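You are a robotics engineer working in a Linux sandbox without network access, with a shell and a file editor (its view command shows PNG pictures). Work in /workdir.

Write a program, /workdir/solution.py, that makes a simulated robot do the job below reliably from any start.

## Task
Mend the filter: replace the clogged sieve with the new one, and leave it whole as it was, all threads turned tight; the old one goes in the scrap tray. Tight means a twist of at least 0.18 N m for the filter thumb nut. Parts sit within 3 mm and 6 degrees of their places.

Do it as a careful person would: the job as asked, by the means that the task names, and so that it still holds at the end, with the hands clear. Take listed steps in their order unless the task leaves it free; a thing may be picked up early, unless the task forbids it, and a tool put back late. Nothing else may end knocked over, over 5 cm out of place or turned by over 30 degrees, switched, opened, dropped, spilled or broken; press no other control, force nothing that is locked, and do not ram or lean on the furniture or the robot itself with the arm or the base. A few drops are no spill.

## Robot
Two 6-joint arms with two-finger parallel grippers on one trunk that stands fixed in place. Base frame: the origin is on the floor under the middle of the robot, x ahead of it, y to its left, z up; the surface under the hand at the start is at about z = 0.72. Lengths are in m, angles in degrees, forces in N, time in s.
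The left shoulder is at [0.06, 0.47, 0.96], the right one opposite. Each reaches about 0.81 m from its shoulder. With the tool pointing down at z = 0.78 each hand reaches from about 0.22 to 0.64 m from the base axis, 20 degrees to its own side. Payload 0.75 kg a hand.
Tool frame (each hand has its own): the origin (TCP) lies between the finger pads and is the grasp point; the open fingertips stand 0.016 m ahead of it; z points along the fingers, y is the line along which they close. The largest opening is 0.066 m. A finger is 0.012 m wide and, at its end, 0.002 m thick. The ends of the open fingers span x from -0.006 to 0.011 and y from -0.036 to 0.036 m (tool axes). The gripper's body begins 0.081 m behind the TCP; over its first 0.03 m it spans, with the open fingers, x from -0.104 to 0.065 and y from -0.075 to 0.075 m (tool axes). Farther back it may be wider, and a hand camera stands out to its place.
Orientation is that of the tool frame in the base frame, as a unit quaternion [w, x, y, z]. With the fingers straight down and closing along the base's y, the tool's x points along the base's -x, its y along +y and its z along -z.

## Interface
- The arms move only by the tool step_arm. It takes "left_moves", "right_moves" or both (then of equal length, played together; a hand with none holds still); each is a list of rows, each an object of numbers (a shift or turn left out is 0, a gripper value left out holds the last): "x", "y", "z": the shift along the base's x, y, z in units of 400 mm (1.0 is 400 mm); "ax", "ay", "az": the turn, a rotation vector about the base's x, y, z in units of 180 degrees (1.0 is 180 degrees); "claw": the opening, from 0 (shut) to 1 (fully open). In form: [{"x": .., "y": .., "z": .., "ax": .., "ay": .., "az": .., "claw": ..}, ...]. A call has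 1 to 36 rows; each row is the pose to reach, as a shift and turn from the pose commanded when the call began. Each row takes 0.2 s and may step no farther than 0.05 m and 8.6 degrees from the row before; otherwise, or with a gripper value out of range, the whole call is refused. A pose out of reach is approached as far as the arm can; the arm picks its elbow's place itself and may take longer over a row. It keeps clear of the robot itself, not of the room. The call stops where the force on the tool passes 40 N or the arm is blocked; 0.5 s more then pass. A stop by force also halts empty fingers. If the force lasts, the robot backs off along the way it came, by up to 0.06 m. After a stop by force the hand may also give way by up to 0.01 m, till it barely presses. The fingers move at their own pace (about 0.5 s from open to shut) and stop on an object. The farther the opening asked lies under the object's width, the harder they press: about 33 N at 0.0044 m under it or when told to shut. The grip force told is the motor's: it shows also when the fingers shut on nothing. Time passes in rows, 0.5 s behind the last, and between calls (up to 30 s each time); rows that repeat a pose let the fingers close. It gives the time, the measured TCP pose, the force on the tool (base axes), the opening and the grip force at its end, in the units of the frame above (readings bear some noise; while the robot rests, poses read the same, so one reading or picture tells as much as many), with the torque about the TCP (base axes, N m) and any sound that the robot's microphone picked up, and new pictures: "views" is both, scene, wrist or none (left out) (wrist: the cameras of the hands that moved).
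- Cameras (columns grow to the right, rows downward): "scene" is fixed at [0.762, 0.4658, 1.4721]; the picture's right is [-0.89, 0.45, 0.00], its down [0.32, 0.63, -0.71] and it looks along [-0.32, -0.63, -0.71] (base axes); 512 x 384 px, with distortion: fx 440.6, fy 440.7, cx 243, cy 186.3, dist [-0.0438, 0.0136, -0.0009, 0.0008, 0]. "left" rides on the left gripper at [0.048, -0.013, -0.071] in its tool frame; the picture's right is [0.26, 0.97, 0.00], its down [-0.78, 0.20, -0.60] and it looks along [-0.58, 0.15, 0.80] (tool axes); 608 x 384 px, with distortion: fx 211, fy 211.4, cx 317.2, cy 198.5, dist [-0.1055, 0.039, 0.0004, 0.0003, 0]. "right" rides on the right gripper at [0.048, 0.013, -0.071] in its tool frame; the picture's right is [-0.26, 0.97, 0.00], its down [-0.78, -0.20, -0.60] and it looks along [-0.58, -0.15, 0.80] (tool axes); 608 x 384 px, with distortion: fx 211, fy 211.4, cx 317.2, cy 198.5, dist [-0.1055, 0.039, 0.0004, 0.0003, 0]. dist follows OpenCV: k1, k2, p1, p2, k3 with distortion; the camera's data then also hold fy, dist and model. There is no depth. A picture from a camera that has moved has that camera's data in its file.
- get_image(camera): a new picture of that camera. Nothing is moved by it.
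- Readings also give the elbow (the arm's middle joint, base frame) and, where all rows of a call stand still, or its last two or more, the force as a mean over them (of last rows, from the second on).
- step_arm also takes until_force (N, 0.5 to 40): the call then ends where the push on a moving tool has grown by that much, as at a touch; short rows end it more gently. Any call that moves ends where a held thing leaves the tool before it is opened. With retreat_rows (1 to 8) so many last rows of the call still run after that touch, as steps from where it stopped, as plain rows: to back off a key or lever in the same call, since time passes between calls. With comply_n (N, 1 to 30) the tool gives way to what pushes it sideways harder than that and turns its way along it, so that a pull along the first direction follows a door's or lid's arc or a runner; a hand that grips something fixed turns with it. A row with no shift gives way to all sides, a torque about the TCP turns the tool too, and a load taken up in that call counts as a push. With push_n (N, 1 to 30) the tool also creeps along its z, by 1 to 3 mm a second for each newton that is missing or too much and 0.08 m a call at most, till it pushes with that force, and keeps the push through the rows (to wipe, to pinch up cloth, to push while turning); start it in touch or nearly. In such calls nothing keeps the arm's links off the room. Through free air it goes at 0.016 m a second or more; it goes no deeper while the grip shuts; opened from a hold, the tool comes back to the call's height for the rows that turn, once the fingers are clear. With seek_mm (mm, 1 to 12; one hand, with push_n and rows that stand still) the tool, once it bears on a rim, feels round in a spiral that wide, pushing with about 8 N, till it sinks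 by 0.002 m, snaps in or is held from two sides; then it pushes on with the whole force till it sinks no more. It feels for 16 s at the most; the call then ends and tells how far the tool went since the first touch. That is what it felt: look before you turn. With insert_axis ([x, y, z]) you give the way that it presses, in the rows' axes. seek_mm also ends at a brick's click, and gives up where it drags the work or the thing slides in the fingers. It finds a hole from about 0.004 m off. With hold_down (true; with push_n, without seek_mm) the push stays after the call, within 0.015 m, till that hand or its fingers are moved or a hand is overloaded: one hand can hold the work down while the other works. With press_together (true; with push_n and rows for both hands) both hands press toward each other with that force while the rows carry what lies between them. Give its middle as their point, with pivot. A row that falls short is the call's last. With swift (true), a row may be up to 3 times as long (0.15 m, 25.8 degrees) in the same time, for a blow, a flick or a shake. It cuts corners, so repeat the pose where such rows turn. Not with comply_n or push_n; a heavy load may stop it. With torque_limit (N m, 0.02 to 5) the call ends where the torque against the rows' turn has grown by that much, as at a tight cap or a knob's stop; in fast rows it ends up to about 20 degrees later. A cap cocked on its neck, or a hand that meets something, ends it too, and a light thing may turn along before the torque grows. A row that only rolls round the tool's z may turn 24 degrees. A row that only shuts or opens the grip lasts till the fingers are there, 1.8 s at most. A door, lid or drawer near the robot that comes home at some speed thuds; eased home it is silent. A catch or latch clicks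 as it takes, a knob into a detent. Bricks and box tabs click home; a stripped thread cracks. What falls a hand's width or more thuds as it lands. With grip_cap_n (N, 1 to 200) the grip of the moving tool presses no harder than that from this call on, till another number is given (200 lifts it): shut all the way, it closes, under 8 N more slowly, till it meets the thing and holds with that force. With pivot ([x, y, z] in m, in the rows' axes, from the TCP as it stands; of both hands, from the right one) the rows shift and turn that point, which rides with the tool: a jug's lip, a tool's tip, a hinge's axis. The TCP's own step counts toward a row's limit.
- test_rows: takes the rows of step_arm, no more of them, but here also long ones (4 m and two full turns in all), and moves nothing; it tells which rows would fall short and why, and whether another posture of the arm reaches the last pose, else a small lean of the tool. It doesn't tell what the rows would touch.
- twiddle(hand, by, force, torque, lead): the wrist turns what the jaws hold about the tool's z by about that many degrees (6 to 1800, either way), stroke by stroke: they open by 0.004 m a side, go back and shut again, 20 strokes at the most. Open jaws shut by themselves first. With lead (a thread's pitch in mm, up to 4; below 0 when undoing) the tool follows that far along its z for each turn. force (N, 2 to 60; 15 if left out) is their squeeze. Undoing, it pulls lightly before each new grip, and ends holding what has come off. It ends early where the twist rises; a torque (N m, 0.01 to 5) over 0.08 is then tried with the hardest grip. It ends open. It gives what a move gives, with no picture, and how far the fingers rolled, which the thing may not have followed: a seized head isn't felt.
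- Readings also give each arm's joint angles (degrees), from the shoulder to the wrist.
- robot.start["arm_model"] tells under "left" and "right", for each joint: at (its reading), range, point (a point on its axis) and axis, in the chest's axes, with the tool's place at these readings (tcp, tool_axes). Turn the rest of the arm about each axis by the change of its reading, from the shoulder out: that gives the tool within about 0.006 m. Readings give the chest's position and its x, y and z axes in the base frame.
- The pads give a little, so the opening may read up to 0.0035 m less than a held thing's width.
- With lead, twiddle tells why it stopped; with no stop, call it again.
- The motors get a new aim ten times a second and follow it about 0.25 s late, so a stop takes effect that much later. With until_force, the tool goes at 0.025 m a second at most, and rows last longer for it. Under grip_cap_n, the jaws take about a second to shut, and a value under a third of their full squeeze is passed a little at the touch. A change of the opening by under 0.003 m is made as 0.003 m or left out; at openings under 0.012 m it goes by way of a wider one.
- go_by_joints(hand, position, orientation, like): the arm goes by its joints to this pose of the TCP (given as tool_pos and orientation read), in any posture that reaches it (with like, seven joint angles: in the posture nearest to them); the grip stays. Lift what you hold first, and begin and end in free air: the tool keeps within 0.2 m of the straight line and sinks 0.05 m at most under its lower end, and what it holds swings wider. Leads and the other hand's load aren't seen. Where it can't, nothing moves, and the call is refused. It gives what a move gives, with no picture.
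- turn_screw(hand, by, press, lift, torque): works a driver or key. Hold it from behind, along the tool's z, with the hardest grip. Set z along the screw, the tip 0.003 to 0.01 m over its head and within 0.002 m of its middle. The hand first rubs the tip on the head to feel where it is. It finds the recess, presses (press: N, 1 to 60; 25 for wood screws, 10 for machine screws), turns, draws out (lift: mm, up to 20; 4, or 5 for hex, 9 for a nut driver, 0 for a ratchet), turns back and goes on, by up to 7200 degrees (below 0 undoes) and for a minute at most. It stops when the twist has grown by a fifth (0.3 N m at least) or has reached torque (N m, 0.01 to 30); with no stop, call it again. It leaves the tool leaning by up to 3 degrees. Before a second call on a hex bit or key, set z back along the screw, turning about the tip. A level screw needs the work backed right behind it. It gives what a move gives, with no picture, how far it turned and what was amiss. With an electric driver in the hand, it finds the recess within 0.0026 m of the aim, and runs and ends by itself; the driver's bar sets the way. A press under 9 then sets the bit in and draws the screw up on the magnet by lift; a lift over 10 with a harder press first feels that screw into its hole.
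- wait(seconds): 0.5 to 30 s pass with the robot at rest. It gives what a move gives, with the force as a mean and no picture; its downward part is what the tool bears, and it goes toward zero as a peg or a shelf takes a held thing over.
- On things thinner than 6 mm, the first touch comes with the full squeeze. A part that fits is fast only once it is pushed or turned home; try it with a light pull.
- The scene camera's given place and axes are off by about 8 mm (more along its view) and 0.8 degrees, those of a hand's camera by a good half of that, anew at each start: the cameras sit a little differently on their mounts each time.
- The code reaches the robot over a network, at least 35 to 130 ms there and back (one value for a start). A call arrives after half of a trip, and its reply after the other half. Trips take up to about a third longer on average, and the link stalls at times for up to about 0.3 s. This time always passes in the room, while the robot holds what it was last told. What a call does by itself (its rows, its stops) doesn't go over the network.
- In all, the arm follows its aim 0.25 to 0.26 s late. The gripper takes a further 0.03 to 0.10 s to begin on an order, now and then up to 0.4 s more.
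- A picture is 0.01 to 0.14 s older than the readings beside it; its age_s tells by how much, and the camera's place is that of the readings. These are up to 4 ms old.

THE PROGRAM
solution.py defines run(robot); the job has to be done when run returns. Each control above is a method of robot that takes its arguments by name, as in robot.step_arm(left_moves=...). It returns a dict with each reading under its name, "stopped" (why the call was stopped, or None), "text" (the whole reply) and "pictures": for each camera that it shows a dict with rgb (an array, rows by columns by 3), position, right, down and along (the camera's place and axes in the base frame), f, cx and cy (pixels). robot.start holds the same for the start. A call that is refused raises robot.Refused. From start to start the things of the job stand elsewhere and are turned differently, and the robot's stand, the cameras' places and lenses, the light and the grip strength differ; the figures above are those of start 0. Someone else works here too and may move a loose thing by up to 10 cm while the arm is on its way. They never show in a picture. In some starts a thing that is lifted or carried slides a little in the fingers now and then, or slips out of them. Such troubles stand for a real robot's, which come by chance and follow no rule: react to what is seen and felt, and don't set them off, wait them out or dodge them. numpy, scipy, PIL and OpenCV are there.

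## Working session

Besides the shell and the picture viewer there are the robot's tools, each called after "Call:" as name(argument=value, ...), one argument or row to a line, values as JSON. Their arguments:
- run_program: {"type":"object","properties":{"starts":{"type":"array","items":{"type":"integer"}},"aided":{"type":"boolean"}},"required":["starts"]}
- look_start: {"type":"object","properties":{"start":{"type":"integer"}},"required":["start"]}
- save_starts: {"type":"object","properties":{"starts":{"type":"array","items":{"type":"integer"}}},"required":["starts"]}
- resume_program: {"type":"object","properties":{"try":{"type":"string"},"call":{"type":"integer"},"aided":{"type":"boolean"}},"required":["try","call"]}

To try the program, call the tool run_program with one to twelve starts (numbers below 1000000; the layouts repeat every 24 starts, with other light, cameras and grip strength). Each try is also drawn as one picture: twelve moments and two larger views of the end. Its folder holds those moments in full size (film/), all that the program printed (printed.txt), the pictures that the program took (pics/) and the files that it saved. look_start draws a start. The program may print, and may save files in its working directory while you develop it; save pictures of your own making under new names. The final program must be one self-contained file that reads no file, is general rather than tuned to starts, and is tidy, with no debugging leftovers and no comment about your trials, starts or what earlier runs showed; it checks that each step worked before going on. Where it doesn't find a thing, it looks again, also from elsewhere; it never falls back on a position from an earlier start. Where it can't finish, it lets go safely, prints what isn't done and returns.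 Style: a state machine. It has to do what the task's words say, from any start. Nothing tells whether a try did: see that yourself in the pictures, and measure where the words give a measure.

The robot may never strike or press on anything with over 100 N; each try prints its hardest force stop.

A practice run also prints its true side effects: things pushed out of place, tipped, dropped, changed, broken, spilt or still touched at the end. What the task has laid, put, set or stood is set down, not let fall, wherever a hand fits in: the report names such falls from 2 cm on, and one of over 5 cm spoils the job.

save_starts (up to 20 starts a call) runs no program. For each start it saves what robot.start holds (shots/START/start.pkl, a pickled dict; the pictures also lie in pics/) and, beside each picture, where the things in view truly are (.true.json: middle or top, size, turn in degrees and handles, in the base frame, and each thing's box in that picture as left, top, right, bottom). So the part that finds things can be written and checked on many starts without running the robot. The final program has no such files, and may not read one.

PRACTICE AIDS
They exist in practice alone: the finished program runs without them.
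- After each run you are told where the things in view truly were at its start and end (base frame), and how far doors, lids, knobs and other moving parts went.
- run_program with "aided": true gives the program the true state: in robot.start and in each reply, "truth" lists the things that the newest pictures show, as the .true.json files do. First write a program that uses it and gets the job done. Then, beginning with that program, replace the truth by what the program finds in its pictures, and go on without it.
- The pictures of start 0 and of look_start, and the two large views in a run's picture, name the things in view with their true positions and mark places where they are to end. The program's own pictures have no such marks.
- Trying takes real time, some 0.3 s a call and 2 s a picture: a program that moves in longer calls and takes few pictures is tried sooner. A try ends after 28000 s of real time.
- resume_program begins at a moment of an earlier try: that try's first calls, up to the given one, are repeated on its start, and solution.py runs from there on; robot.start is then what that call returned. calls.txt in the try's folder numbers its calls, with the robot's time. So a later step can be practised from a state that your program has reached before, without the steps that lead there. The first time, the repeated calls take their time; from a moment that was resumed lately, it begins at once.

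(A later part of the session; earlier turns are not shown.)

```bash
cd /workdir && cat src/50_scene.py && cat src/40_arm.py
```

```text
# --------------------------------------------------------------------------------------
# The scene: where everything is believed to be, and the ways to move a part.
# --------------------------------------------------------------------------------------

PINCH = 0.011                               # things are held this far ahead of the TCP
CAMERA_CORNER = (0.08, 0, -0.054)           # the first of the hand to meet the board when it leans
LEANS = (0, 2, 4, 6, 9, 12, 15, 20, 25, 30, 35, 40)
LOOSE, HELD, FITTED, THREADED, TIGHT = range(5)


@dataclass(eq=False)
class Part:
    name: str
    kind: Kind
    state: int
    x: float = 0.0              # where its seat lies along the housing
    rise: float = 0.0           # how far over its seat it sits
    pose: np.ndarray = None     # where it stands while it is loose, if that is known
    berth: np.ndarray = None    # the place on the board that is kept free for it

    @property
    def fitted(self):
        return self.state >= FITTED


@dataclass
class Stance:
    """One way to hold a part at a place."""
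    cost: float = np.inf
    arm: Arm = None
    place: np.ndarray = None    # the part's pose
    hold: np.ndarray = None     # the tool's pose in the part's frame

    def __lt__(self, other):
        return self.cost < other.cost


def holding(kind, lean):
    dip = (TIP - PINCH) * np.cos(np.radians(lean)) + 0.008 * np.sin(np.radians(lean))
    return hand_pose((0, 0, kind.tips + dip), 0, lean) @ shift(z=-PINCH)


def grid(*axes):
    return np.stack(np.meshgrid(*axes), -1).reshape(-1, len(axes))


def shortage(room, wanted):
    return np.maximum(1 - room / wanted, 0) ** 2


class Scene:
    def __init__(self):
        self.housing = self.board = None
        self.tray = Part("scrap tray", TRAY, LOOSE)
        self.old = Part("clogged sieve", OLD_SIEVE, FITTED)
        self.new = Part("new sieve", NEW_SIEVE, LOOSE)
        self.ring = Part("baffle ring", RING, FITTED)
        self.dome = Part("filter dome", DOME, FITTED)
        self.bar = Part("clamp bar", BAR, FITTED)
        self.nuts = [Part("thumb nut", NUT, TIGHT, x) for x in (-STUD_X, STUD_X)]
        self.cover = [self.ring, self.dome, self.bar] + self.nuts
        self.parts = [self.tray, self.old, self.new] + self.cover

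    def seat(self, part):
        return self.housing @ shift(part.x, 0, part.kind.seat + part.rise)

    def where(self, part):
        return self.seat(part) if part.fitted else part.pose

    def in_tray(self, place, inset=0.0):
        return (self.tray.pose is not None and place is not None and
                TRAY.bulk[0].level_gap(apply(inverse(self.tray.pose), place[:3, 3])[:2]) < -inset)

    def housing_model(self, without=None):
        """The edges of the housing and of the parts that show on it."""
        shown = [part for part in self.parts if part.fitted and part is not without]
        if self.bar in shown:
            model, shown = UNDER_BAR, [part for part in shown if part.kind in (BAR, NUT)]
        elif self.dome.fitted:
            model, shown = [], [part for part in shown if part is self.dome]
        else:
            model = CUP[:1] if self.ring.fitted else CUP
        return sum((moved(part.kind.model, part.x, part.kind.seat + part.rise) for part in shown),
                   PLATE + STUDS + model)

    def occluders(self, without=None):
        return [(part.kind.model, self.where(part)) for part in self.parts
                if part is not without and self.where(part) is not None]

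    def obstacles(self, without=None):
        """Points on all that the hand could meet: the things and the leaflet behind the board."""
        if self.board is None:
            return np.zeros((1, 3))
        things = [(HOUSING_BULK, self.housing)]
        things += [(part.kind.bulk, self.where(part)) for part in self.parts
                   if part is not without and self.where(part) is not None]
        leaflet = grid(np.arange(-0.3, 0.31, 0.03), [0.195], np.arange(0, 0.27, 0.02))
        leaflet[:, 1] += 0.36 * leaflet[:, 2]
        return np.concatenate([apply(place, block.points()) for bulk, place in things
                               for block in bulk] + [apply(self.board, leaflet)])

    def vacant(self, xy, part):
        """Whether a part could stand at these places, on or beside the board."""
        def level_gap(block, place):
            return block.level_gap((xy - place[:2, 3]) @ place[:2, :2])

        others = [(HOUSING_BULK[0], self.housing)]
        others += [(other.kind.bulk[0], other.pose) for other in self.parts
                   if other is not part and other.state == LOOSE and other.pose is not None
                   and (other is not self.tray or part.kind is NUT)]
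        return np.all([level_gap(BOARD, self.board) < 0.05]
                      + [level_gap(*other) > 0.005 for other in others], 0)


class Planner:
    """Plans the move of one part through the scene as it stands."""

    def __init__(self, scene, arms, part):
        self.scene, self.arms, self.part, self.kind = scene, arms, part, part.kind
        self.obstacles = scene.obstacles(part)

    def stance(self, arm, place, hold, lift=0.02):
        """The best of the part's turns that look alike, for this hold."""
        best = Stance()
        behind = apply(hold, (0, 0, -WRIST_TO_TCP))
        wrist = place[:3, 3] + (0, 0, behind[2]) - arm.shoulder
        if np.hypot(np.hypot(*wrist[:2]) - np.hypot(*behind[:2]), wrist[2]) > REACH + 0.02:
            return best
        near = self.obstacles[(self.obstacles[:, 2] > place[2, 3] + self.kind.tips - 0.001)
                              & (np.linalg.norm(self.obstacles - place[:3, 3], axis=1) < 0.35)]
        for yaw in range(0, 360, 12 if self.kind.round else 180):
            turned = place @ pose(rot_z(yaw))
            tool = turned @ hold
            if (arm.reaches(shift(z=lift) @ tool) and arm.reaches(tool)
                    and apply(tool, CAMERA_CORNER)[2] > BOARD_TOP + 0.015):
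                gap = hand_gap(apply(inverse(tool), near), self.kind.opening)
                cost = (6 * shortage(gap, 0.02) + abs(arm.joints(tool)[5]) / 180
                        + shortage(REACH - arm.stretch(tool), 0.03))
                if gap > 0.002:
                    best = min(best, Stance(cost, arm, turned, hold))
        return best

    def at_seat(self, arm, hold):
        seat = self.scene.seat(self.part)
        return self.stance(arm, seat, hold, BOARD_TOP + self.kind.gates[0] + 0.006 - seat[2, 3])

    def in_tray(self, arm, hold):
        return self.cheapest(arm, hold, [
            (20 * np.hypot(x, y), self.scene.tray.pose @ shift(x, y, TRAY_FLOOR))
            for x, y in grid([-0.03, 0, 0.03], [-0.02, 0, 0.02])], 0.035)

    def on_board(self, arm, hold):
        return self.cheapest(arm, hold, self.spots, 0.02)

    def cheapest(self, arm, hold, places, lift):
        best = Stance()
        for cost, place in sorted(places, key=lambda entry: entry[0]):
            if cost + 0.2 > best.cost:
                break
            stance = self.stance(arm, place, hold, lift)
            best = min(best, replace(stance, cost=cost + stance.cost))
        return best

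    @cached_property
    def spots(self):
        """Free places on the board, with costs for crowding and for the way on from there."""
        scene, block, found = self.scene, self.kind.bulk[0], []
        goal = scene.tray.pose if self.part is scene.old else scene.seat(self.part)
        goal = scene.housing if goal is None else goal
        receiver = min(self.arms, key=lambda arm: arm.distance(goal))
        xy = grid(np.arange(-0.27, 0.271, 0.015), np.arange(-0.135, 0.136, 0.015))
        taken = [self.obstacles[self.obstacles[:, 2] < BOARD_TOP + 0.11]]
        taken += [apply(other.berth, other.kind.bulk[0].points()) for other in scene.parts
                  if other is not self.part and other.berth is not None]
        low = apply(inverse(scene.board), np.concatenate(taken))[:, :2]
        low = np.unique(np.round(low / 0.005), axis=0) * 0.005
        for yaw in [0] if self.kind.round else range(0, 180, 15):
            turn = rot_z(yaw)[:2, :2]
            outline = oblong(block.half_x, block.half_y, block.radius) @ turn.T
            edges = -BOARD.level_gap(xy[:, None] + outline).max(1)
            rooms = block.level_gap((low - xy[:, None]) @ turn).min(1)
            for (x, y), edge, room in zip(xy, edges, rooms):
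                place = scene.board @ pose(rot_z(yaw), (x, y, 0))
                if edge > 0.012 and room > 0.01:
                    beyond = np.maximum(receiver.distance(place) - np.array([0.58, 0.62]), 0)
                    found.append((8 * shortage(room, 0.04) + 4 * shortage(edge, 0.04)
                                  + 6 * apart(place, goal) + beyond @ (15, 100), place))
        return found

    def pick(self, put, most_lean=40):
        """The cheapest way to take the part with a hold that also serves `put`."""
        best = Stance()
        for lean, arm in itertools.product(LEANS, self.arms):
            if lean <= most_lean and lean / 6 < best.cost:
                hold = holding(self.kind, lean)
                stance = (self.at_seat(arm, hold) if self.part.fitted
                          else self.stance(arm, self.part.pose, hold))
                if lean / 6 + stance.cost < best.cost:
                    cost = lean / 6 + stance.cost + put(arm, hold).cost
                    best = min(best, replace(stance, cost=cost))
        return best


# --------------------------------------------------------------------------------------
# The arms: calibration against the pictures, and moves that allow for the joints' friction.
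# --------------------------------------------------------------------------------------

FULL_OPENING = 0.066
STIFFNESS = np.radians([80.0, 80.0, 80.0, 25.0, 25.0, 12.0])    # N m for each degree
SCATTER = np.array([0.1, 0.15, 0.2, 0.12, 0.12, 0.15])          # of each joint's move


class Interrupted(Exception):
    """The robot ended a move early."""


class Arm:
    def __init__(self, robot, side):
        self.robot, self.side, self.reply = robot, side, robot.start
        self.shoulder = np.array([0.06, 0.47 if side == "left" else -0.47, 0.96])
        self.command, self.anchored = self.q, False
        self.droop = np.array([0.0, -1.2, -0.5, 0.0, 0.05, 0.0])
        self.friction = np.array([0.28, 0.77, 0.38, 0.17, 0.16, 0.33])
        self.claw = FULL_OPENING
        self.mount = inverse(self.read) @ Shot(robot.start["pictures"][side]).camera
        self.errors = np.zeros(15)      # joint zeros, shift of the base, twist of the camera

    # ---- readings

    @property
    def read(self):
        w, x, y, z = self.reply[self.side + "_orientation"]
        return pose(Rotation.from_quat([x, y, z, w]).as_matrix(),
                    self.reply[self.side + "_tool_pos"])

    @property
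    def q(self):
        return backward(self.shoulder, self.read)

    @property
    def opening(self):
        return self.reply[self.side + "_opening"]

    @property
    def tool(self):
        return self.tool_at(self.q)

    def tool_at(self, q, errors=None):
        errors = self.errors if errors is None else errors
        return forward(self.shoulder + errors[6:9], q + errors[:6])

    def camera_at(self, q, errors=None):
        errors = self.errors if errors is None else errors
        return self.tool_at(q, errors) @ self.mount @ twist(errors[9:])

    def joints(self, tool):
        q = backward(self.shoulder + self.errors[6:9], tool) - self.errors[:6]
        q[5] = wrap(q[5])
        return q

    def distance(self, place):
        return float(np.linalg.norm(place[:2, 3] - self.shoulder[:2]))

    def stretch(self, tool):
        """How far the wrist is from the shoulder."""
        return np.linalg.norm(apply(tool, (0, 0, -WRIST_TO_TCP)) - self.shoulder - self.errors[6:9])

    def reaches(self, tool):
        if self.stretch(tool) > REACH:
            return False
        q = self.joints(tool)
        tcp, back = apply(forward(self.shoulder, q), [(0, 0, 0), (-0.104, 0, -0.1)])
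        clear_of_trunk = min(tcp[0] - 0.265, back[0] - 0.186) > -0.3 * (tcp[2] - TABLE_TOP - 0.02)
        return (clear_of_trunk and q[1] < 67 and q[2] < 150 and abs(q[3]) < 80
                and 12 < q[4] < 120 and abs(q[5]) < 166)

    def near(self, tool, pivot=0.0):
        """The pose, leaned as far as it takes to reach it about a point ahead of the TCP."""
        point = apply(tool, (0, 0, pivot))
        axis = rot_z(heading(point - self.shoulder))[:, 1]
        for lean in np.arange(0, 60, 1.0):
            leaned = pose(from_vector(-lean * axis) @ tool[:3, :3], point) @ shift(z=-pivot)
            if self.stretch(leaned) < REACH - 0.002:
                break
        return leaned

    def viewpoint(self, point, distance, roll=0.0, lean=0.0):
        """A pose in which the fingers point at a place."""
        tool = hand_pose(point, heading(point - self.shoulder), lean)
        return self.near(tool @ pose(rot_z(roll), (0, 0, -distance)), distance)

    def look(self):
        picture = self.robot.get_image(camera=self.side)["pictures"][self.side]
        shot = Shot(picture)
        shot.camera = self.camera_at(self.q)
        return shot

    def hide_fingers(self, shot):
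        for side in (-1, 1):
            corners = [finger_corners(side, self.opening, back) for back in (0, 0.03, 0.06)]
            shot.hide(apply(self.tool, np.concatenate(corners)), 4)
        return shot

    # ---- moves

    def send(self, commands, **options):
        """One call of step_arm for each 36 joint commands."""
        for first in range(0, len(commands), 36):
            origin, rows = forward(self.shoulder, self.command), []
            for command in commands[first:first + 36]:
                goal = forward(self.shoulder, command)
                values = np.r_[(goal[:3, 3] - origin[:3, 3]) / 0.4,
                               to_vector(goal[:3, :3] @ origin[:3, :3].T) / 180,
                               np.clip(self.claw / FULL_OPENING, 0, 1)]
                rows.append(dict(zip(("x", "y", "z", "ax", "ay", "az", "claw"), values.tolist())))
            self.reply = self.robot.step_arm(**{self.side + "_moves": rows}, **options)
            self.command = np.array(command)
            if self.reply["stopped"] or "out of reach" in self.reply["text"]:
                self.command, self.anchored = self.q, False
                if self.reply["stopped"] or np.abs(self.q - command).max() > 4:
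                    raise Interrupted(self.reply["stopped"] or "a pose was out of reach")

    def anchor(self):
        """Command the present pose outright, so that later rows start from a known one."""
        command = self.lead(self.q)
        goal = forward(self.shoulder, command)
        x, y, z, w = Rotation.from_matrix(goal[:3, :3]).as_quat().tolist()
        try:
            self.reply = self.robot.go_by_joints(
                hand=self.side, position=goal[:3, 3].tolist(), orientation=[w, x, y, z],
                like=self.reply[self.side + "_joint angles"])
        except self.robot.Refused:
            return
        self.command, self.anchored = command, not self.reply["stopped"]

    def lead(self, q, way=0.0):
        """The command that holds the joints at `q`, or brings them there going that way."""
        wrist = forward(np.zeros(3), q) @ shift(z=-WRIST_TO_TCP)
        load = np.eye(6)[1] * (np.hypot(*wrist[:2, 3]) - 0.5)
        return q + self.droop - 2.4 * load + way * (self.friction + 1.1 * load)

    def drive(self, path, free=True, extra=0.0, rests=0):
        """Follow joint positions, each joint led by its friction. `extra` loads the last one."""
        if not self.anchored:
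            self.anchor()
        position, way, commands = self.q, np.zeros(6), []
        for goal in path:
            moves = np.abs(goal - position) > 0.04
            way = np.where(moves, np.sign(goal - position), way)
            position = np.where(moves, goal, position)
            commands.append(self.lead(position, way))
        commands[-1] = commands[-1] + extra
        self.send(self.smooth(commands) + commands[-1:] * rests)
        if free:
            surprise = np.clip(np.where(way != 0, position - self.q, 0), -0.6, 0.6)
            self.droop += 0.12 * surprise
            self.friction = np.clip(self.friction + 0.12 * way * surprise, 0.08, 1.4)

    def smooth(self, commands):
        """Split steps that would be too long for a row."""
        result, last = [], self.command
        for command in commands:
            step = untwist(inverse(forward(self.shoulder, last)) @ forward(self.shoulder, command))
            only_rolls = np.abs(command - last)[:5].max() < 1e-9
            turn = max(np.linalg.norm(step[3:]), abs(command[5] - last[5]))
            count = int(np.ceil(max(np.linalg.norm(step[:3]) / 0.04,
                                    turn / (22 if only_rolls else 7.5), 1)))
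            result += [last + (command - last) * (k + 1) / count for k in range(count)]
            last = command
        return result

    def line(self, start, end, pace):
        """Joint positions that take the TCP along a straight line."""
        a, b = self.tool_at(start), self.tool_at(end)
        count = int(np.ceil(max(np.linalg.norm(a[:3, 3] - b[:3, 3]) / pace,
                                np.abs(end - start).max() / 7, 1)))
        path = []
        for share in np.arange(1, count + 1) / count:
            q = start + share * (end - start)
            tool = pose(self.tool_at(q)[:3, :3], a[:3, 3] + share * (b[:3, 3] - a[:3, 3]))
            path.append(self.joints(tool))
            path[-1][5] = q[5] + wrap(path[-1][5] - q[5])
        return path

    def move(self, *goals, pace=0.025, **options):
        path, last = [], self.q
        for goal in goals:
            path += self.line(last, self.joints(goal), pace)
            last = path[-1]
        self.drive(path, **options)

    def settle(self, goal, level=0.0006, height=0.001, turn=1.0, point=np.zeros(3), tries=10):
        """Creep up on a pose, each time with the joints that promise the least error."""
        scale = 1 / np.array([level, level, height, turn, turn, turn])
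        subsets = np.array(list(itertools.product((False, True), repeat=6))[1:])
        for attempt in range(tries + 1):
            tool = self.tool
            error = scale * np.r_[apply(goal, point) - apply(tool, point),
                                  to_vector(goal[:3, :3] @ tool[:3, :3].T)]
            worst = max(np.hypot(*error[:2]), abs(error[2]), np.hypot(*error[3:5]), abs(error[5]))
            if worst < 1 or attempt == tries:
                return worst
            rates = scale[:, None] * jacobian(self.tool_at, self.q, point)
            choices = []
            for subset in subsets:
                step = np.zeros(6)
                step[subset] = np.linalg.lstsq(rates[:, subset], error, rcond=None)[0]
                scatter = ((rates * SCATTER)[:, subset] ** 2).sum()
                cost = ((error - rates @ step) ** 2).sum() + 0.15 * scatter
                choices.append((cost + 0.05 * (step ** 2).sum(), step))
            self.drive([self.q + min(choices, key=lambda choice: choice[0])[1]])

    def roll(self, angle, **options):
        """Turn the wrist alone to this reading."""
        command = self.command.copy()
        command[5] = angle
        self.send(self.smooth([command]), **options)

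    def grip(self, opening, **options):
        """Open or shut the fingers while the arm pushes on nothing."""
        self.claw = opening
        self.send(self.smooth([self.lead(self.q)] * 3), **options)

    def clamp(self, force):
        """Shut the fingers with this force and wait for them; returns the opening."""
        for _ in range(5):
            before = self.opening
            self.grip(0.0, grip_cap_n=float(force))
            pressing = self.reply[self.side + "_grip_force"] > 0.6 * force
            if pressing and (force > 30 or abs(self.opening - before) < 0.001):
                break
        return self.opening

    # ---- calibration

    def calibrate(self, sightings, mounts, housing, leeway):
        """Find the arm's errors and the housing's pose that explain the pictures best.

        sightings: (joints, the housing's pose in the camera's frame, information)
        mounts: (the tool's pose in the camera's frame, information)
        leeway: how far the housing may be from where it is believed to be
        """
        likely = np.r_[3, 1.0, 1.0, 4, 4, 4, 0.006, 0.006, 0.004, [0.006] * 3, [0.6] * 3]
        floor = np.diag([0.0003] * 3 + [0.1] * 3) ** 2

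        def whiten(information):
            covariance = 4 * np.linalg.inv(information + np.diag([1e3] * 3 + [1e-3] * 3)) + floor
            return np.linalg.cholesky(np.linalg.inv(covariance)).T

        def unpack(x):
            offset = leeway * x[15:]
            return x[:15] * likely, housing @ pose(rot_z(500 * offset[2]), (*offset[:2], 0))

        def residuals(x):
            errors, place = unpack(x)
            misses = [inverse(self.camera_at(q, errors) @ seen) @ place for q, seen, _ in sightings]
            misses += [inverse(self.mount @ twist(errors[9:]) @ seen) for seen, _ in mounts]
            return np.concatenate([x] + [w @ untwist(miss) for w, miss in zip(weights, misses)])

        weights = [whiten(entry[-1]) for entry in sightings + mounts]
        self.errors, place = unpack(least_squares(
            residuals, np.r_[self.errors / likely, 0, 0, 0], loss="soft_l1", f_scale=2,
            max_nfev=40).x)
        return place
```

```bash
cd /workdir && cat src/30_parts.py && cat src/10_geometry.py
```

```text
# --------------------------------------------------------------------------------------
# The things. Each has its origin in the middle of its foot.
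# --------------------------------------------------------------------------------------

BOARD_TOP, TABLE_TOP = 0.728, 0.72
STUD_X, STUD_TOP = 0.06, 0.105
TIP = 0.016                                 # the fingertips stand this far ahead of the TCP


@dataclass
class Block:
    """An upright box with round corners: the room that a thing takes."""
    half_x: float
    half_y: float
    radius: float
    bottom: float
    top: float
    x: float = 0.0

    def level_gap(self, xy):
        over = np.abs(xy - (self.x, 0)) - (self.half_x - self.radius, self.half_y - self.radius)
        return (np.linalg.norm(np.maximum(over, 0), axis=-1)
                + np.minimum(over.max(-1), 0) - self.radius)

    def gap(self, points):
        level = self.level_gap(points[..., :2])
        height = np.maximum(points[..., 2] - self.top, self.bottom - points[..., 2])
        return np.where((level > 0) & (height > 0), np.hypot(level, height),
                        np.maximum(level, height))

    def points(self):
        """Points on its top and down its sides."""
        xy = np.stack(np.meshgrid(*(np.linspace(-half, half, int(half / 0.005) + 2)
                                    for half in (self.half_x, self.half_y))), -1).reshape(-1, 2)
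        gaps = self.level_gap(xy + (self.x, 0))
        edge = np.r_[xy[np.abs(gaps) < 1e-6], oblong(self.half_x, self.half_y, self.radius)]
        layers = [(xy[gaps < -1e-6], self.top)]
        layers += [(edge, z) for z in np.arange(self.top, self.bottom, -0.015)]
        return np.concatenate([np.c_[xy, np.full(len(xy), z)] for xy, z in layers]) + (self.x, 0, 0)


def drum(radius, bottom, top, x=0.0):
    return Block(radius, radius, radius, bottom, top, x)


def rim(radius, height, far=None, near=None):
    return Prism(circle(radius, count=24), height - 1e-4, height, far, near, opaque=False)


def moved(model, x=0.0, z=0.0):
    return [Prism(s.outline + (x, 0), s.bottom + z, s.top + z, s.far, s.near, s.foot, s.side,
                  s.opaque, s.step) for s in model]


@dataclass(eq=False)
class Kind:
    model: list             # its edges
    holes: list             # more edges, which show while nothing passes through it
    bulk: list              # the room that it takes
    colour: str
    patch: float            # the height at which its colour fills its outline
    width: float = 0.0      # between the fingers
    tips: float = 0.0       # the height of the fingertips when it is held
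    force: float = 33.0     # of the grip
    gates: tuple = ()       # heights over the board at which its foot enters something
    seat: float = 0.0       # the height of its foot over the board when it is fitted

    @property
    def round(self):
        return self.bulk[0].half_x == self.bulk[0].half_y

    @property
    def opening(self):
        return self.width + 0.018


def sieve(colour):
    return Kind([Prism(circle(0.0193), 0, 0.022, far=YELLOW, foot=YELLOW, side=YELLOW),
                 Prism(circle(0.0058, count=16), 0.022, 0.0525, far=YELLOW, side=YELLOW)], [],
                [drum(0.02, 0, 0.023), drum(0.006, 0, 0.054)], colour, 0.018,
                width=0.012, tips=0.031, gates=(0.0415,), seat=0.016)


OLD_SIEVE, NEW_SIEVE = sieve("brown"), sieve("yellow")
RING = Kind([Prism(circle(0.0234), 0.0054, 0.0147, far=BLUE, foot=BLUE, side=BLUE)],
            [rim(0.0065, 0.016, YELLOW, YELLOW)], [drum(0.0235, 0, 0.016)], "blue", 0.014,
            width=0.047, tips=0.0045, force=20, gates=(0.070, 0.0415), seat=0.039)
DOME = Kind([Prism(circle(0.0283, count=24), 0, 0.056, foot=LIGHT, opaque=False, step=0.01),
             Prism(circle(0.0108), 0.06, 0.0745, far=CREAM, foot=CREAM, side=CREAM)], [],
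            [drum(0.0285, 0, 0.06), drum(0.011, 0, 0.076)], "glass", 0.04,
            width=0.022, tips=0.063, gates=(0.055, 0.0415), seat=0.016)
BAR = Kind([Prism(oblong(0.0748, 0.0158, 0.010), 0.0016, 0.0112, far=DARK, foot=DARK)],
           [rim(0.0122, 0.0107, near=LIGHT), rim(0.0122, 0.0013, far=LIGHT)],
           [Block(0.075, 0.016, 0.01, 0, 0.012)], "black", 0.01,
           width=0.032, tips=0.003, gates=(STUD_TOP, 0.092), seat=0.076)
NUT = Kind([Prism(circle(0.0133), 0.0045, 0.0138, far=RED, foot=RED, side=RED)],
           [rim(0.004, 0.015, CYAN, CYAN)], [drum(0.014, 0, 0.015)], "red", 0.012,
           width=0.027, tips=0.004, gates=(STUD_TOP,), seat=0.088)
TRAY = Kind([Prism(oblong(0.0645, 0.0545, 0.012), 0.02, 0.025, far=RED, near=RED, opaque=False)],
            [], [Block(0.065, 0.055, 0.012, 0, 0.025)], "red", 0.022)
TRAY_FLOOR = 0.004
BOARD = Block(0.29, 0.16, 0.001, -0.008, 0)

PLATE = [Prism(oblong(0.0849, 0.0449, 0.002, 2), 0, 0.014, far=DARK)]
STUDS = [Prism(circle(0.004, x, 12), 0.014, STUD_TOP) for x in (-STUD_X, STUD_X)]
CUP = [Prism(circle(0.030), 0.014, 0.0146, far=DARK, near=DARK),
       Prism(circle(0.0252), 0.0146, 0.0415, far=LIGHT, foot=LIGHT),
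       rim(0.0212, 0.0415, DARK, DARK)]
HOUSING_BULK = [Block(0.085, 0.045, 0.002, 0, 0.014), Block(0.036, 0.068, 0.002, 0, 0.014),
                drum(0.0255, 0, 0.0415), drum(0.004, 0, STUD_TOP, -STUD_X),
                drum(0.004, 0, STUD_TOP, STUD_X)]
UNDER_BAR = [Prism(circle(0.0285), 0.016, 0.070), Prism(circle(0.0109), 0.076, 0.090, far=LIGHT)]


def spot_filter(shot, middle, half):
    """Likely poses of the whole filter: two red nuts on a black bar with a white knob."""
    plan, yaws, scores = Plan(middle, half, 0.003), np.arange(0, 180, 5), []
    maps = {name: cv2.GaussianBlur(plan.paint([shot], BOARD_TOP + 0.093, name)[0], (0, 0), 1.3)
            for name in ("red", "black", "white")}
    marks = [("red", -0.06), ("black", -0.03), ("white", 0.0), ("black", 0.03), ("red", 0.06)]
    for yaw in yaws:
        along = rot_z(yaw)[:2, :1] / plan.cell
        scores.append(np.prod([0.1 + cv2.warpAffine(maps[name], np.c_[np.eye(2), -x * along],
                                                    maps[name].shape) for name, x in marks], 0))
    return plan.peaks(scores, yaws, BOARD_TOP, 3, 0.04)


def spot_board(shots, housing):
    """The white board under the housing; its y points away from the robot."""
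    plan, yaws = Plan(housing[:3, 3], 0.48, 0.005), np.arange(-180, 0, 1.5)
    white = plan.paint(shots, BOARD_TOP - 0.002, "white")[0]
    table = plan.paint(shots, BOARD_TOP - 0.002, "table")[0]
    scores = plan.match(white - table, table - 0.5 * white, BOARD, 0.014, yaws)
    for yaw, score in zip(yaws, scores):
        score[BOARD.level_gap((housing[:2, 3] - plan.xy) @ rot_z(yaw)[:2, :2]) > -0.03] = -9
    return plan.peaks(scores, yaws, BOARD_TOP, 1)[0]


def spot(shots, kind, middle, half, allowed):
    """Likely poses of a thing that stands on the board, where `allowed` admits them."""
    plan = Plan(middle, half, min(kind.bulk[0].half_y / 8, 0.004))
    colour, shown = plan.paint(shots, BOARD_TOP + kind.patch, kind.colour)
    yaws = [0] if kind.round else np.arange(0, 180, 5)
    scores = plan.match(np.where(shown, 1.6 * colour, 0.4), shown * -0.8 * colour + 0.4,
                        kind.bulk[0], 0.6 * kind.bulk[0].half_y, yaws)
    return plan.peaks(np.where(allowed(plan.xy), scores, -9), yaws, BOARD_TOP, 3)


def finger_corners(side, opening, back):
    """The four corners of a finger's cross-section at a distance `back` from its tip."""
    inner = opening / 2
    return np.array([(x, side * y, TIP - back)
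                     for x in (-0.0014 - 0.365 * back, 0.0081 + 0.213 * back)
                     for y in (inner, inner + 0.0028 + 0.413 * back)])


def hand_gap(points, opening):
    """The least distance of points, given in the tool's frame, from fingers, camera and body."""
    x, y, back = points[:, 0], np.abs(points[:, 1]), TIP - points[:, 2]
    aside = y - opening / 2
    solids = [(-back, back - 0.1, x - 0.0081 - 0.213 * back, -0.0014 - 0.365 * back - x,
               -aside, 0.92 * (aside - 0.0028 - 0.413 * back)),
              (0.07 - back, back - 0.15, np.abs(x - 0.05) - 0.03, y - 0.04),
              (0.097 - back, back - 0.15, x - 0.065, -0.104 - x, y - 0.075),
              (0.127 - back, back - 0.3, np.abs(x) - 0.104, y - 0.107)]
    return min(np.max(solid, 0).min() for solid in solids)


def finger_edges(opening):
    lines = []
    for side in (-1, 1):
        tip, low, high = (finger_corners(side, opening, back) for back in (0, 0.002, 0.03))
        lines += [Line(tip[0] + (0.0015, 0, 0), tip[2] - (0.0025, 0, 0), UP, DARK, 6),
                  Line(low[0], high[0] + (0, side * 0.0031, 0), (-1, 0, 0), DARK, 12),
                  Line(low[3], high[3], (1, side, 0), DARK, 12)]
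    return lines
import itertools
from dataclasses import dataclass, replace
from functools import cached_property

import cv2
import numpy as np
from scipy.optimize import least_squares
from scipy.spatial.transform import Rotation

# --------------------------------------------------------------------------------------
# Geometry. Poses are 4 x 4 matrices, lengths are metres, angles are degrees.
# --------------------------------------------------------------------------------------

UP = np.array([0.0, 0.0, 1.0])


def pose(rotation=np.eye(3), position=(0, 0, 0)):
    matrix = np.eye(4)
    matrix[:3, :3], matrix[:3, 3] = rotation, position
    return matrix


def shift(x=0.0, y=0.0, z=0.0):
    return pose(position=(x, y, z))


def rot_y(angle):
    c, s = np.cos(np.radians(angle)), np.sin(np.radians(angle))
    return np.array([[c, 0, s], [0, 1, 0], [-s, 0, c]])


def rot_z(angle):
    c, s = np.cos(np.radians(angle)), np.sin(np.radians(angle))
    return np.array([[c, -s, 0], [s, c, 0], [0, 0, 1]])


def from_vector(turn):
    return Rotation.from_rotvec(turn, degrees=True).as_matrix()


def to_vector(rotation):
    return Rotation.from_matrix(rotation).as_rotvec(degrees=True)


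def twist(values):
    """The pose for three shifts and a rotation vector."""
    return pose(from_vector(values[3:]), values[:3])


def untwist(matrix):
    return np.r_[matrix[:3, 3], to_vector(matrix[:3, :3])]


def inverse(matrix):
    return pose(matrix[:3, :3].T, -matrix[:3, :3].T @ matrix[:3, 3])


def apply(matrix, points):
    return np.asarray(points) @ matrix[:3, :3].T + matrix[:3, 3]


def unit(vectors):
    return vectors / np.maximum(np.linalg.norm(vectors, axis=-1, keepdims=True), 1e-12)


def heading(vector):
    return float(np.degrees(np.arctan2(vector[1], vector[0])))


def wrap(angle, period=360.0):
    return (angle + period / 2) % period - period / 2


def tilt(matrix):
    return float(np.degrees(np.arccos(np.clip(matrix[2, 2], -1, 1))))


def levelled(matrix, point, height):
    """The upright pose at this height that agrees with `matrix` at one of its points."""
    result = pose(rot_z(heading(matrix[:3, 0])), (0, 0, height))
    result[:2, 3] = (apply(matrix, point) - apply(result, point))[:2]
    return result


def apart(a, b):
    """The level distance between two poses."""
    return float(np.linalg.norm(a[:2, 3] - b[:2, 3]))


def hand_pose(position, yaw, lean=0.0):
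    """Fingers down, the camera looking towards `yaw`, the tips swung that way by `lean`."""
    return pose(rot_z(yaw) @ rot_y(180 - lean), position)


# The arm: base turn, shoulder, elbow, forearm roll, wrist pitch, wrist roll.
UPPER_ARM = np.array([0.0595, 0.0, 0.3])
FOREARM = 0.3
WRIST_TO_TCP = 0.1998
REACH = 0.590


def forward(shoulder, q):
    upper = rot_z(q[0]) @ rot_y(q[1])
    fore = upper @ rot_y(q[2])
    hand = fore @ rot_z(q[3]) @ rot_y(q[4]) @ rot_z(q[5])
    return pose(hand, shoulder + upper @ UPPER_ARM + fore[:, 2] * FOREARM
                + hand[:, 2] * WRIST_TO_TCP)


def backward(shoulder, tool):
    wrist = tool[:3, 3] - tool[:3, 2] * WRIST_TO_TCP - shoulder
    upper, crook = np.linalg.norm(UPPER_ARM), np.arctan2(UPPER_ARM[0], UPPER_ARM[2])
    bend = np.arccos(np.clip((wrist @ wrist - upper ** 2 - FOREARM ** 2)
                             / (2 * upper * FOREARM), -1, 1))
    rise = (np.arctan2(np.hypot(*wrist[:2]), wrist[2])
            - np.arctan2(FOREARM * np.sin(bend), upper + FOREARM * np.cos(bend)))
    base, pitch, elbow = heading(wrist), np.degrees(rise - crook), np.degrees(bend + crook)
    rest = (rot_z(base) @ rot_y(pitch + elbow)).T @ tool[:3, :3]
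    return np.array([base, pitch, elbow, heading(rest[:2, 2]), tilt(rest),
                     heading((-rest[2, 0], rest[2, 1]))])


def jacobian(kinematics, q, point=np.zeros(3)):
    """Motion of a point of the tool, and the tool's turn, for one degree of each joint."""
    here = kinematics(q)
    columns = []
    for step in np.eye(6) * 0.01:
        there = kinematics(q + step)
        columns.append(np.r_[apply(there, point) - apply(here, point),
                             to_vector(there[:3, :3] @ here[:3, :3].T)] / 0.01)
    return np.array(columns).T
```

```bash
cd /workdir && cat src/20_vision.py
```

```text
# --------------------------------------------------------------------------------------
# Vision: edge models of the things are fitted to the pictures.
# --------------------------------------------------------------------------------------

RED, CYAN, BLUE, YELLOW, DARK, LIGHT, CREAM = range(7)
HUES = np.array([(1, -0.5, -0.5), (-1, 0.5, 0.5), (-0.5, -0.5, 1), (0.5, 0.5, -1),
                 (-0.33, -0.33, -0.33), (0.33, 0.33, 0.33), (1.5, 0, -0.6)], np.float32)


class Shot:
    """A picture, balanced so that the board is white, and the pose of its camera."""

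    def __init__(self, picture):
        self.focal = np.array([picture["f"], picture.get("fy", picture["f"])])
        self.centre = np.array([picture["cx"], picture["cy"]])
        self.dist = np.array(picture.get("dist", np.zeros(5)), float)
        left, _, right = np.linalg.svd(
            np.array([picture["right"], picture["down"], picture["along"]]).T)
        self.camera = pose(left @ right, picture["position"])
        rgb = np.asarray(picture["rgb"], np.float32)
        smooth = cv2.blur(rgb, (5, 5)).reshape(-1, 3)
        grey = smooth[smooth.min(1) >= 0.72 * smooth.max(1)]
        level = grey.sum(1)
        low, high = np.percentile(level, [75, 96])
        white = np.median(grey[(level >= low) & (level <= high)], axis=0)
        self.image = cv2.GaussianBlur(rgb / np.maximum(white, 40), (0, 0), 0.6)
        self.size = np.array(self.image.shape[1::-1])
        self.hidden = np.zeros(self.image.shape[:2], bool)
        self._slopes = {}

    def pixels(self, points):
        """Pixels of points given in the camera's frame."""
        x = points[..., :2] / np.maximum(points[..., 2:], 1e-3)
        a, b = x[..., :1], x[..., 1:]
        r = a * a + b * b
        k1, k2, p1, p2, k3 = self.dist
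        skew = np.concatenate([2 * p1 * a * b + p2 * (r + 2 * a * a),
                               p1 * (r + 2 * b * b) + 2 * p2 * a * b], -1)
        return (x * (1 + r * (k1 + r * (k2 + r * k3))) + skew) * self.focal + self.centre

    def project(self, points):
        return self.pixels(apply(inverse(self.camera), points))

    def on_plane(self, pixels, height):
        """Where the rays through the pixels meet a level plane."""
        pixels = np.asarray(pixels, float)
        ray = np.concatenate([(pixels - self.centre) / self.focal,
                              np.ones(pixels.shape[:-1] + (1,))], -1)
        for _ in range(15):
            ray[..., :2] += 0.8 * (pixels - self.pixels(ray)) / self.focal
        ray = ray @ self.camera[:3, :3].T
        eye = self.camera[:3, 3]
        return eye + ray * (height - eye[2]) / np.minimum(ray[..., 2:], -1e-3)

    def index(self, pixels):
        """Rows, columns and whether each pixel is in plain view."""
        inside = ((pixels > 3) & (pixels < self.size - 4)).all(-1)
        cell = np.clip(pixels + 0.5, 0, self.size - 1).astype(int)
        return cell[..., 1], cell[..., 0], inside & ~self.hidden[cell[..., 1], cell[..., 0]]

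    def colours(self, pixels):
        pixels = np.clip(pixels, -1e4, 1e4).astype(np.float32)
        return cv2.remap(self.image, pixels[..., 0], pixels[..., 1], cv2.INTER_CUBIC,
                         borderMode=cv2.BORDER_REPLICATE)

    def slopes(self, blur):
        """Slopes of each hue, scaled so that they equal the contrast of a step."""
        if blur not in self._slopes:
            hues = cv2.GaussianBlur(self.image, (0, 0), blur) @ HUES.T
            hues *= 2.5 * float(np.hypot(blur, 1.2))
            self._slopes[blur] = np.gradient(hues, axis=1), np.gradient(hues, axis=0)
        return self._slopes[blur]

    def hide(self, points, margin):
        """Leave out what lies behind the convex hull of these points."""
        hull = cv2.convexHull(self.project(points).clip(-3000, 3000).astype(np.int32))
        mask = cv2.fillConvexPoly(np.zeros(self.hidden.shape, np.uint8), hull, 1)
        self.hidden |= cv2.dilate(mask, np.ones((2 * margin + 1,) * 2, np.uint8)) > 0


def circle(radius, x=0.0, count=36):
    angles = (np.arange(count) + 0.5) * 2 * np.pi / count
    return np.c_[x + radius * np.cos(angles), radius * np.sin(angles)]


def oblong(half_x, half_y, radius, count=4):
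    corners = [(1, 1), (-1, 1), (-1, -1), (1, -1)]
    return np.array([(sx * (half_x - radius) + radius * np.cos(angle),
                      sy * (half_y - radius) + radius * np.sin(angle))
                     for k, (sx, sy) in enumerate(corners)
                     for angle in (np.linspace(0, 1, count) + k) * np.pi / 2])


class Prism:
    """An upright convex solid. `far`, `near`, `foot` and `side` give the hue that falls off
    outwards across the far and near top edge, the near bottom edge and the outline's sides."""

    def __init__(self, outline, bottom, top, far=None, near=None, foot=None, side=None,
                 opaque=True, step=0.003):
        self.outline, self.bottom, self.top, self.step = outline, bottom, top, step
        self.far, self.near, self.foot, self.side, self.opaque = far, near, foot, side, opaque
        sides = np.roll(outline, -1, 0) - outline
        self.along = np.c_[unit(sides), np.zeros(len(sides))]
        self.out = np.cross(self.along, UP)
        counts = np.maximum(1, np.round(np.linalg.norm(sides, axis=1) / step)).astype(int)
        self.face = np.repeat(np.arange(len(sides)), counts)
        parts = np.concatenate([(np.arange(n) + 0.5) / n for n in counts])
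        self.rim = outline[self.face] + sides[self.face] * parts[:, None]
        self.normals = np.r_[self.out, [UP, -UP]]
        self.offsets = np.r_[(self.out[:, :2] * outline).sum(1), top, -bottom]

    def edges(self, eye):
        """Points, tangents, outward directions and hue of each edge as seen from `eye`."""
        facing = self.out @ eye > self.offsets[:-2]
        front = facing[self.face]
        for chosen, height, hue in ((~front, self.top, self.far), (front, self.top, self.near),
                                    (front, self.bottom, self.foot)):
            if hue is not None and chosen.any():
                face = self.face[chosen]
                yield (np.c_[self.rim[chosen], np.full(len(face), height)],
                       self.along[face], self.out[face], hue)
        if self.side is not None:
            heights = np.arange(self.bottom + self.step / 2, self.top, self.step)
            ones = np.ones((len(heights), 1))
            for k in np.nonzero(facing != np.roll(facing, 1))[0]:
                yield (np.c_[ones * self.outline[k], heights], ones * UP,
                       ones * unit(self.out[k] + self.out[k - 1]), self.side)

    def covers(self, eye, points, grow=0.0):
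        """Whether the solid stands between the eye and each point."""
        rays = points - eye
        rates = rays @ self.normals.T
        times = (self.offsets + grow - self.normals @ eye) / np.where(rates == 0, 1e-12, rates)
        end = 1 - 0.0015 / np.linalg.norm(rays, axis=1)
        return (np.where(rates < 0, times, 0).max(1)
                < np.minimum(np.where(rates >= 0, times, 1).min(1), end))

    def distance(self, points):
        return (points @ self.normals.T - self.offsets).max(-1)


class Line:
    """A straight edge that is always in view."""
    opaque = False

    def __init__(self, start, end, outward, hue, count):
        ones = np.ones((count, 1))
        self.edge = (np.linspace(start, end, count), ones * unit(np.subtract(end, start)),
                     ones * outward, hue)

    def edges(self, eye):
        yield self.edge


@dataclass
class Fit:
    pose: np.ndarray
    quality: float          # the share of the model's edge that was found, 0 to 1
    count: int              # edge points in view
    information: np.ndarray  # inverse covariance of a twist in the model's frame


def spread(shifts, turns, frame=np.eye(4)):
    """Columns of twists that span how far a pose may be off along and about `frame`'s axes."""
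    columns = np.zeros((6, 6))
    columns[:3, :3] = frame[:3, :3] * shifts
    columns[3:, 3:] = frame[:3, :3] * turns
    columns[:3, 3:] = np.cross(frame[:3, 3], np.radians(columns[3:, 3:]).T).T
    return columns


def visible_edges(shot, model, place, others=(), masked=True):
    """The model's edge points in view, with their pixels, normals in the picture and hues."""
    seen = inverse(shot.camera) @ place
    eye = inverse(seen)[:3, 3]
    pieces = []
    for solid in model:
        for points, along, out, hue in solid.edges(eye):
            free = np.ones(len(points), bool)
            for other in model:
                if other is not solid and other.opaque and solid.opaque:
                    free &= ~other.covers(eye, points + 0.0005 * out)
            pieces.append((points[free], along[free], out[free], np.full(free.sum(), hue)))
    if not pieces:
        return np.zeros((0, 3)), np.zeros((0, 2)), np.zeros((0, 2)), np.zeros(0, int)
    points, along, out, hues = (np.concatenate(piece) for piece in zip(*pieces))
    pixels = shot.pixels(apply(seen, points))
    normals = unit(shot.pixels(apply(seen, points + 1e-4 * along)) - pixels) @ [[0, -1], [1, 0]]
    outward = shot.pixels(apply(seen, points + 1e-4 * out)) - pixels
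    normals *= np.sign((outward * normals).sum(1))[:, None]
    free = apply(seen, points)[:, 2] > 0.02
    if masked:
        free &= shot.index(pixels)[2]
    for solids, where in others:
        into = inverse(where) @ place
        for solid in solids:
            if solid.opaque:
                free &= ~solid.covers(apply(into, eye), apply(into, points), 0.001)
    return points[free], pixels[free], normals[free], hues[free]


def nearest_edges(shot, pixels, normals, hues, reach):
    """Offset along each normal, and strength, of the best edge within `reach` pixels."""
    steps = np.arange(-reach - 1, reach + 1.01, 0.5)
    profile = (shot.colours(pixels[:, None] + normals[:, None] * steps[:, None])
               * HUES[hues][:, None]).sum(2)
    fall = profile[:, :-2] - profile[:, 2:]
    before, middle, after, steps = fall[:, :-2], fall[:, 1:-1], fall[:, 2:], steps[2:-2]
    peaks = np.where((middle >= before) & (middle >= after), np.maximum(middle, 0), 0)
    best = (np.sqrt(peaks) * np.exp(-0.5 * (steps / reach) ** 2)).argmax(1)
    at = np.arange(len(pixels)), best
    curve = np.minimum(before[at] - 2 * middle[at] + after[at], -1e-6)
    return steps[best] + 0.5 * np.clip(0.5 * (before[at] - after[at]) / curve, -1, 1), peaks[at]


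def hunt(shot, model, place, doubt, others=(), seed=0, size=500):
    """A coarse search over the poses that `doubt` allows; returns their coefficients."""
    random = np.random.default_rng(seed)
    points, _, normals, hues = visible_edges(shot, model, place, others, masked=False)
    if len(points) < 8:
        return np.zeros(6)
    some = random.permutation(len(points))[:160]
    points, normals, hues = points[some], normals[some], hues[some]
    seen = inverse(shot.camera) @ place
    trials = random.normal(size=(4 * size, 6))
    trials[0] = 0
    for blur, jitter in ((4, 0.15), (4, 0.1), (2.5, 0.08), (2.5, 0.05), (2.5, 0.04),
                         (1.2, 0.03), (1.2, 0.02), (1.2, 0.0)):
        twists = trials @ doubt.T
        moved = points @ from_vector(twists[:, 3:]).transpose(0, 2, 1) + twists[:, None, :3]
        rows, columns, free = shot.index(shot.pixels(apply(seen, moved)))
        right, down = shot.slopes(blur)
        fall = -(right[rows, columns, hues] * normals[:, 0]
                 + down[rows, columns, hues] * normals[:, 1])
        scores = np.where(free, np.tanh(fall / 0.15), 0.2).mean(1) - 0.004 * (trials ** 2).sum(1)
        elite = trials[np.argsort(-scores)[:size // 12]]
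        a, b, c = elite[random.integers(len(elite), size=(3, size))]
        trials = a + 0.5 * (b - c) + jitter * random.normal(size=(size, 6))
        trials[:len(elite)] = elite
    return trials[0]


def refine(shot, model, place, doubt, others=(), start=np.zeros(6), reaches=(6, 4, 3, 3, 3)):
    """Pull the model's edges onto the picture's, within what `doubt` allows."""
    state = np.array(start, float)
    for reach in reaches:
        current = place @ twist(doubt @ state)
        points, pixels, normals, hues = visible_edges(shot, model, current, others)
        if len(points) < 8:
            return Fit(current, 0.0, len(points), np.zeros((6, 6)))
        offsets, strength = nearest_edges(shot, pixels, normals, hues, reach)
        rates = np.stack([((shot.project(apply(current @ twist(step), points)) - pixels)
                           * normals).sum(1) / step.sum()
                          for step in np.diag([1e-5] * 3 + [1e-3] * 3)], 1)
        trust = np.clip(strength / 0.06, 0, 1) * (strength > 0.012)
        scaled, change = rates @ doubt, np.zeros(6)
        for _ in range(6):
            weights = trust / (1 + ((offsets - scaled @ change) / (0.25 * reach)) ** 2) ** 2
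            change = np.linalg.solve(scaled.T @ (scaled * weights[:, None]) + np.eye(6),
                                     scaled.T @ (weights * offsets) - state)
        state += change
    misses = offsets - scaled @ change
    quality = (np.clip(strength / 0.04, 0, 1) * np.exp(-0.5 * (misses / 0.8) ** 2)).mean()
    return Fit(place @ twist(doubt @ state), float(quality), len(points),
               rates.T @ (rates * weights[:, None]))


def locate(shot, model, place, doubt, others=(), hunts=1, enough=0.75):
    """The best fit near `place`: by refining first, then after coarse searches."""
    best = refine(shot, model, place, doubt, others)
    for seed in range(hunts):
        if best.quality >= enough and best.count >= 30:
            break
        fit = refine(shot, model, place, doubt, others,
                     hunt(shot, model, place, doubt, others, seed))
        best = max(best, fit, key=lambda f: f.quality * min(f.count, 30))
    return best


# --------------------------------------------------------------------------------------
# Search: the pictures' colours are laid out on a level plane and matched with outlines.
# --------------------------------------------------------------------------------------

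def ramp(values, low, high):
    return np.clip((values - low) / (high - low), 0, 1)


def likeness(colours, name):
    """How much each colour is like the named one, from 0 to 1."""
    level = colours.mean(-1)
    r, g, b = np.moveaxis(colours, -1, 0) / (3 * level + 0.15)
    if name == "red":
        return ramp(r - np.maximum(g, b), 0.1, 0.2) * ramp(g - b, 0.14, 0.08)
    if name == "yellow":
        return ramp(np.minimum(r, g) - b, 0.1, 0.18) * ramp(r - g, 0.16, 0.1)
    if name == "brown":
        return ramp(g - b, 0.03, 0.07) * ramp(r - g, 0.03, 0.07) * ramp(level, 0.7, 0.55)
    if name == "blue":
        return ramp(b - g, 0.12, 0.2)
    if name == "table":
        return ramp(b - r, 0.07, 0.14)
    if name == "glass":
        return ramp(g - r, 0.012, 0.035) * ramp(b - r, 0.15, 0.11) * ramp(level, 0.45, 0.6)
    neutral = ramp(np.ptp([r, g, b], axis=0), 0.1, 0.05)
    if name == "black":
        return ramp(level, 0.5, 0.35) * neutral
    return ramp(level, 0.5, 0.7) * neutral


class Plan:
    """A square grid of cells round a point, seen from above."""

    def __init__(self, middle, half, cell):
        self.cell = cell
        steps = np.arange(-half, half + cell / 2, cell)
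        self.xy = np.asarray(middle)[:2] + np.stack(np.meshgrid(steps, steps), -1)

    def paint(self, shots, height, name):
        """Likeness to a colour of what the pictures show at each cell, and where they show it."""
        total, count = np.zeros((2,) + self.xy.shape[:2], np.float32)
        points = np.concatenate([self.xy, np.full(total.shape + (1,), height)], -1)
        for shot in shots:
            seen = apply(inverse(shot.camera), points)
            pixels = shot.pixels(seen).clip(-1e4, 1e4)
            shown = shot.index(pixels)[2] & (seen[..., 2] > 0.02)
            total += shown * likeness(shot.colours(pixels).clip(0), name)
            count += shown
        return total / np.maximum(count, 1), count > 0

    def peaks(self, scores, yaws, height, count, apart=0.02):
        """The best poses, with their scores, in a stack of one score map for each yaw."""
        best, which, found = np.max(scores, 0), np.argmax(scores, 0), []
        for _ in range(count):
            at = np.unravel_index(best.argmax(), best.shape)
            found.append((float(best[at]), pose(rot_z(yaws[which[at]]), (*self.xy[at], height))))
            best[np.linalg.norm(self.xy - self.xy[at], axis=-1) < apart] = -9
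        return found

    def match(self, inside, outside, block, band, yaws):
        """Score maps for a block's outline, with `inside` in it and `outside` in a band round it."""
        half = self.cell * np.ceil((np.hypot(block.half_x, block.half_y) + band) / self.cell)
        xy = Plan((0, 0), half, self.cell).xy
        scores = []
        for yaw in yaws:
            gap = block.level_gap(xy @ rot_z(yaw)[:2, :2])
            masks = (gap < 0) & (gap > -3 * band), (gap > 0) & (gap < band)
            scores.append(sum(cv2.filter2D(evidence.astype(np.float32), -1, mask / mask.sum(),
                                           borderType=cv2.BORDER_CONSTANT)
                              for evidence, mask in zip((inside, outside), masks)) / 2)
        return np.array(scores)
```

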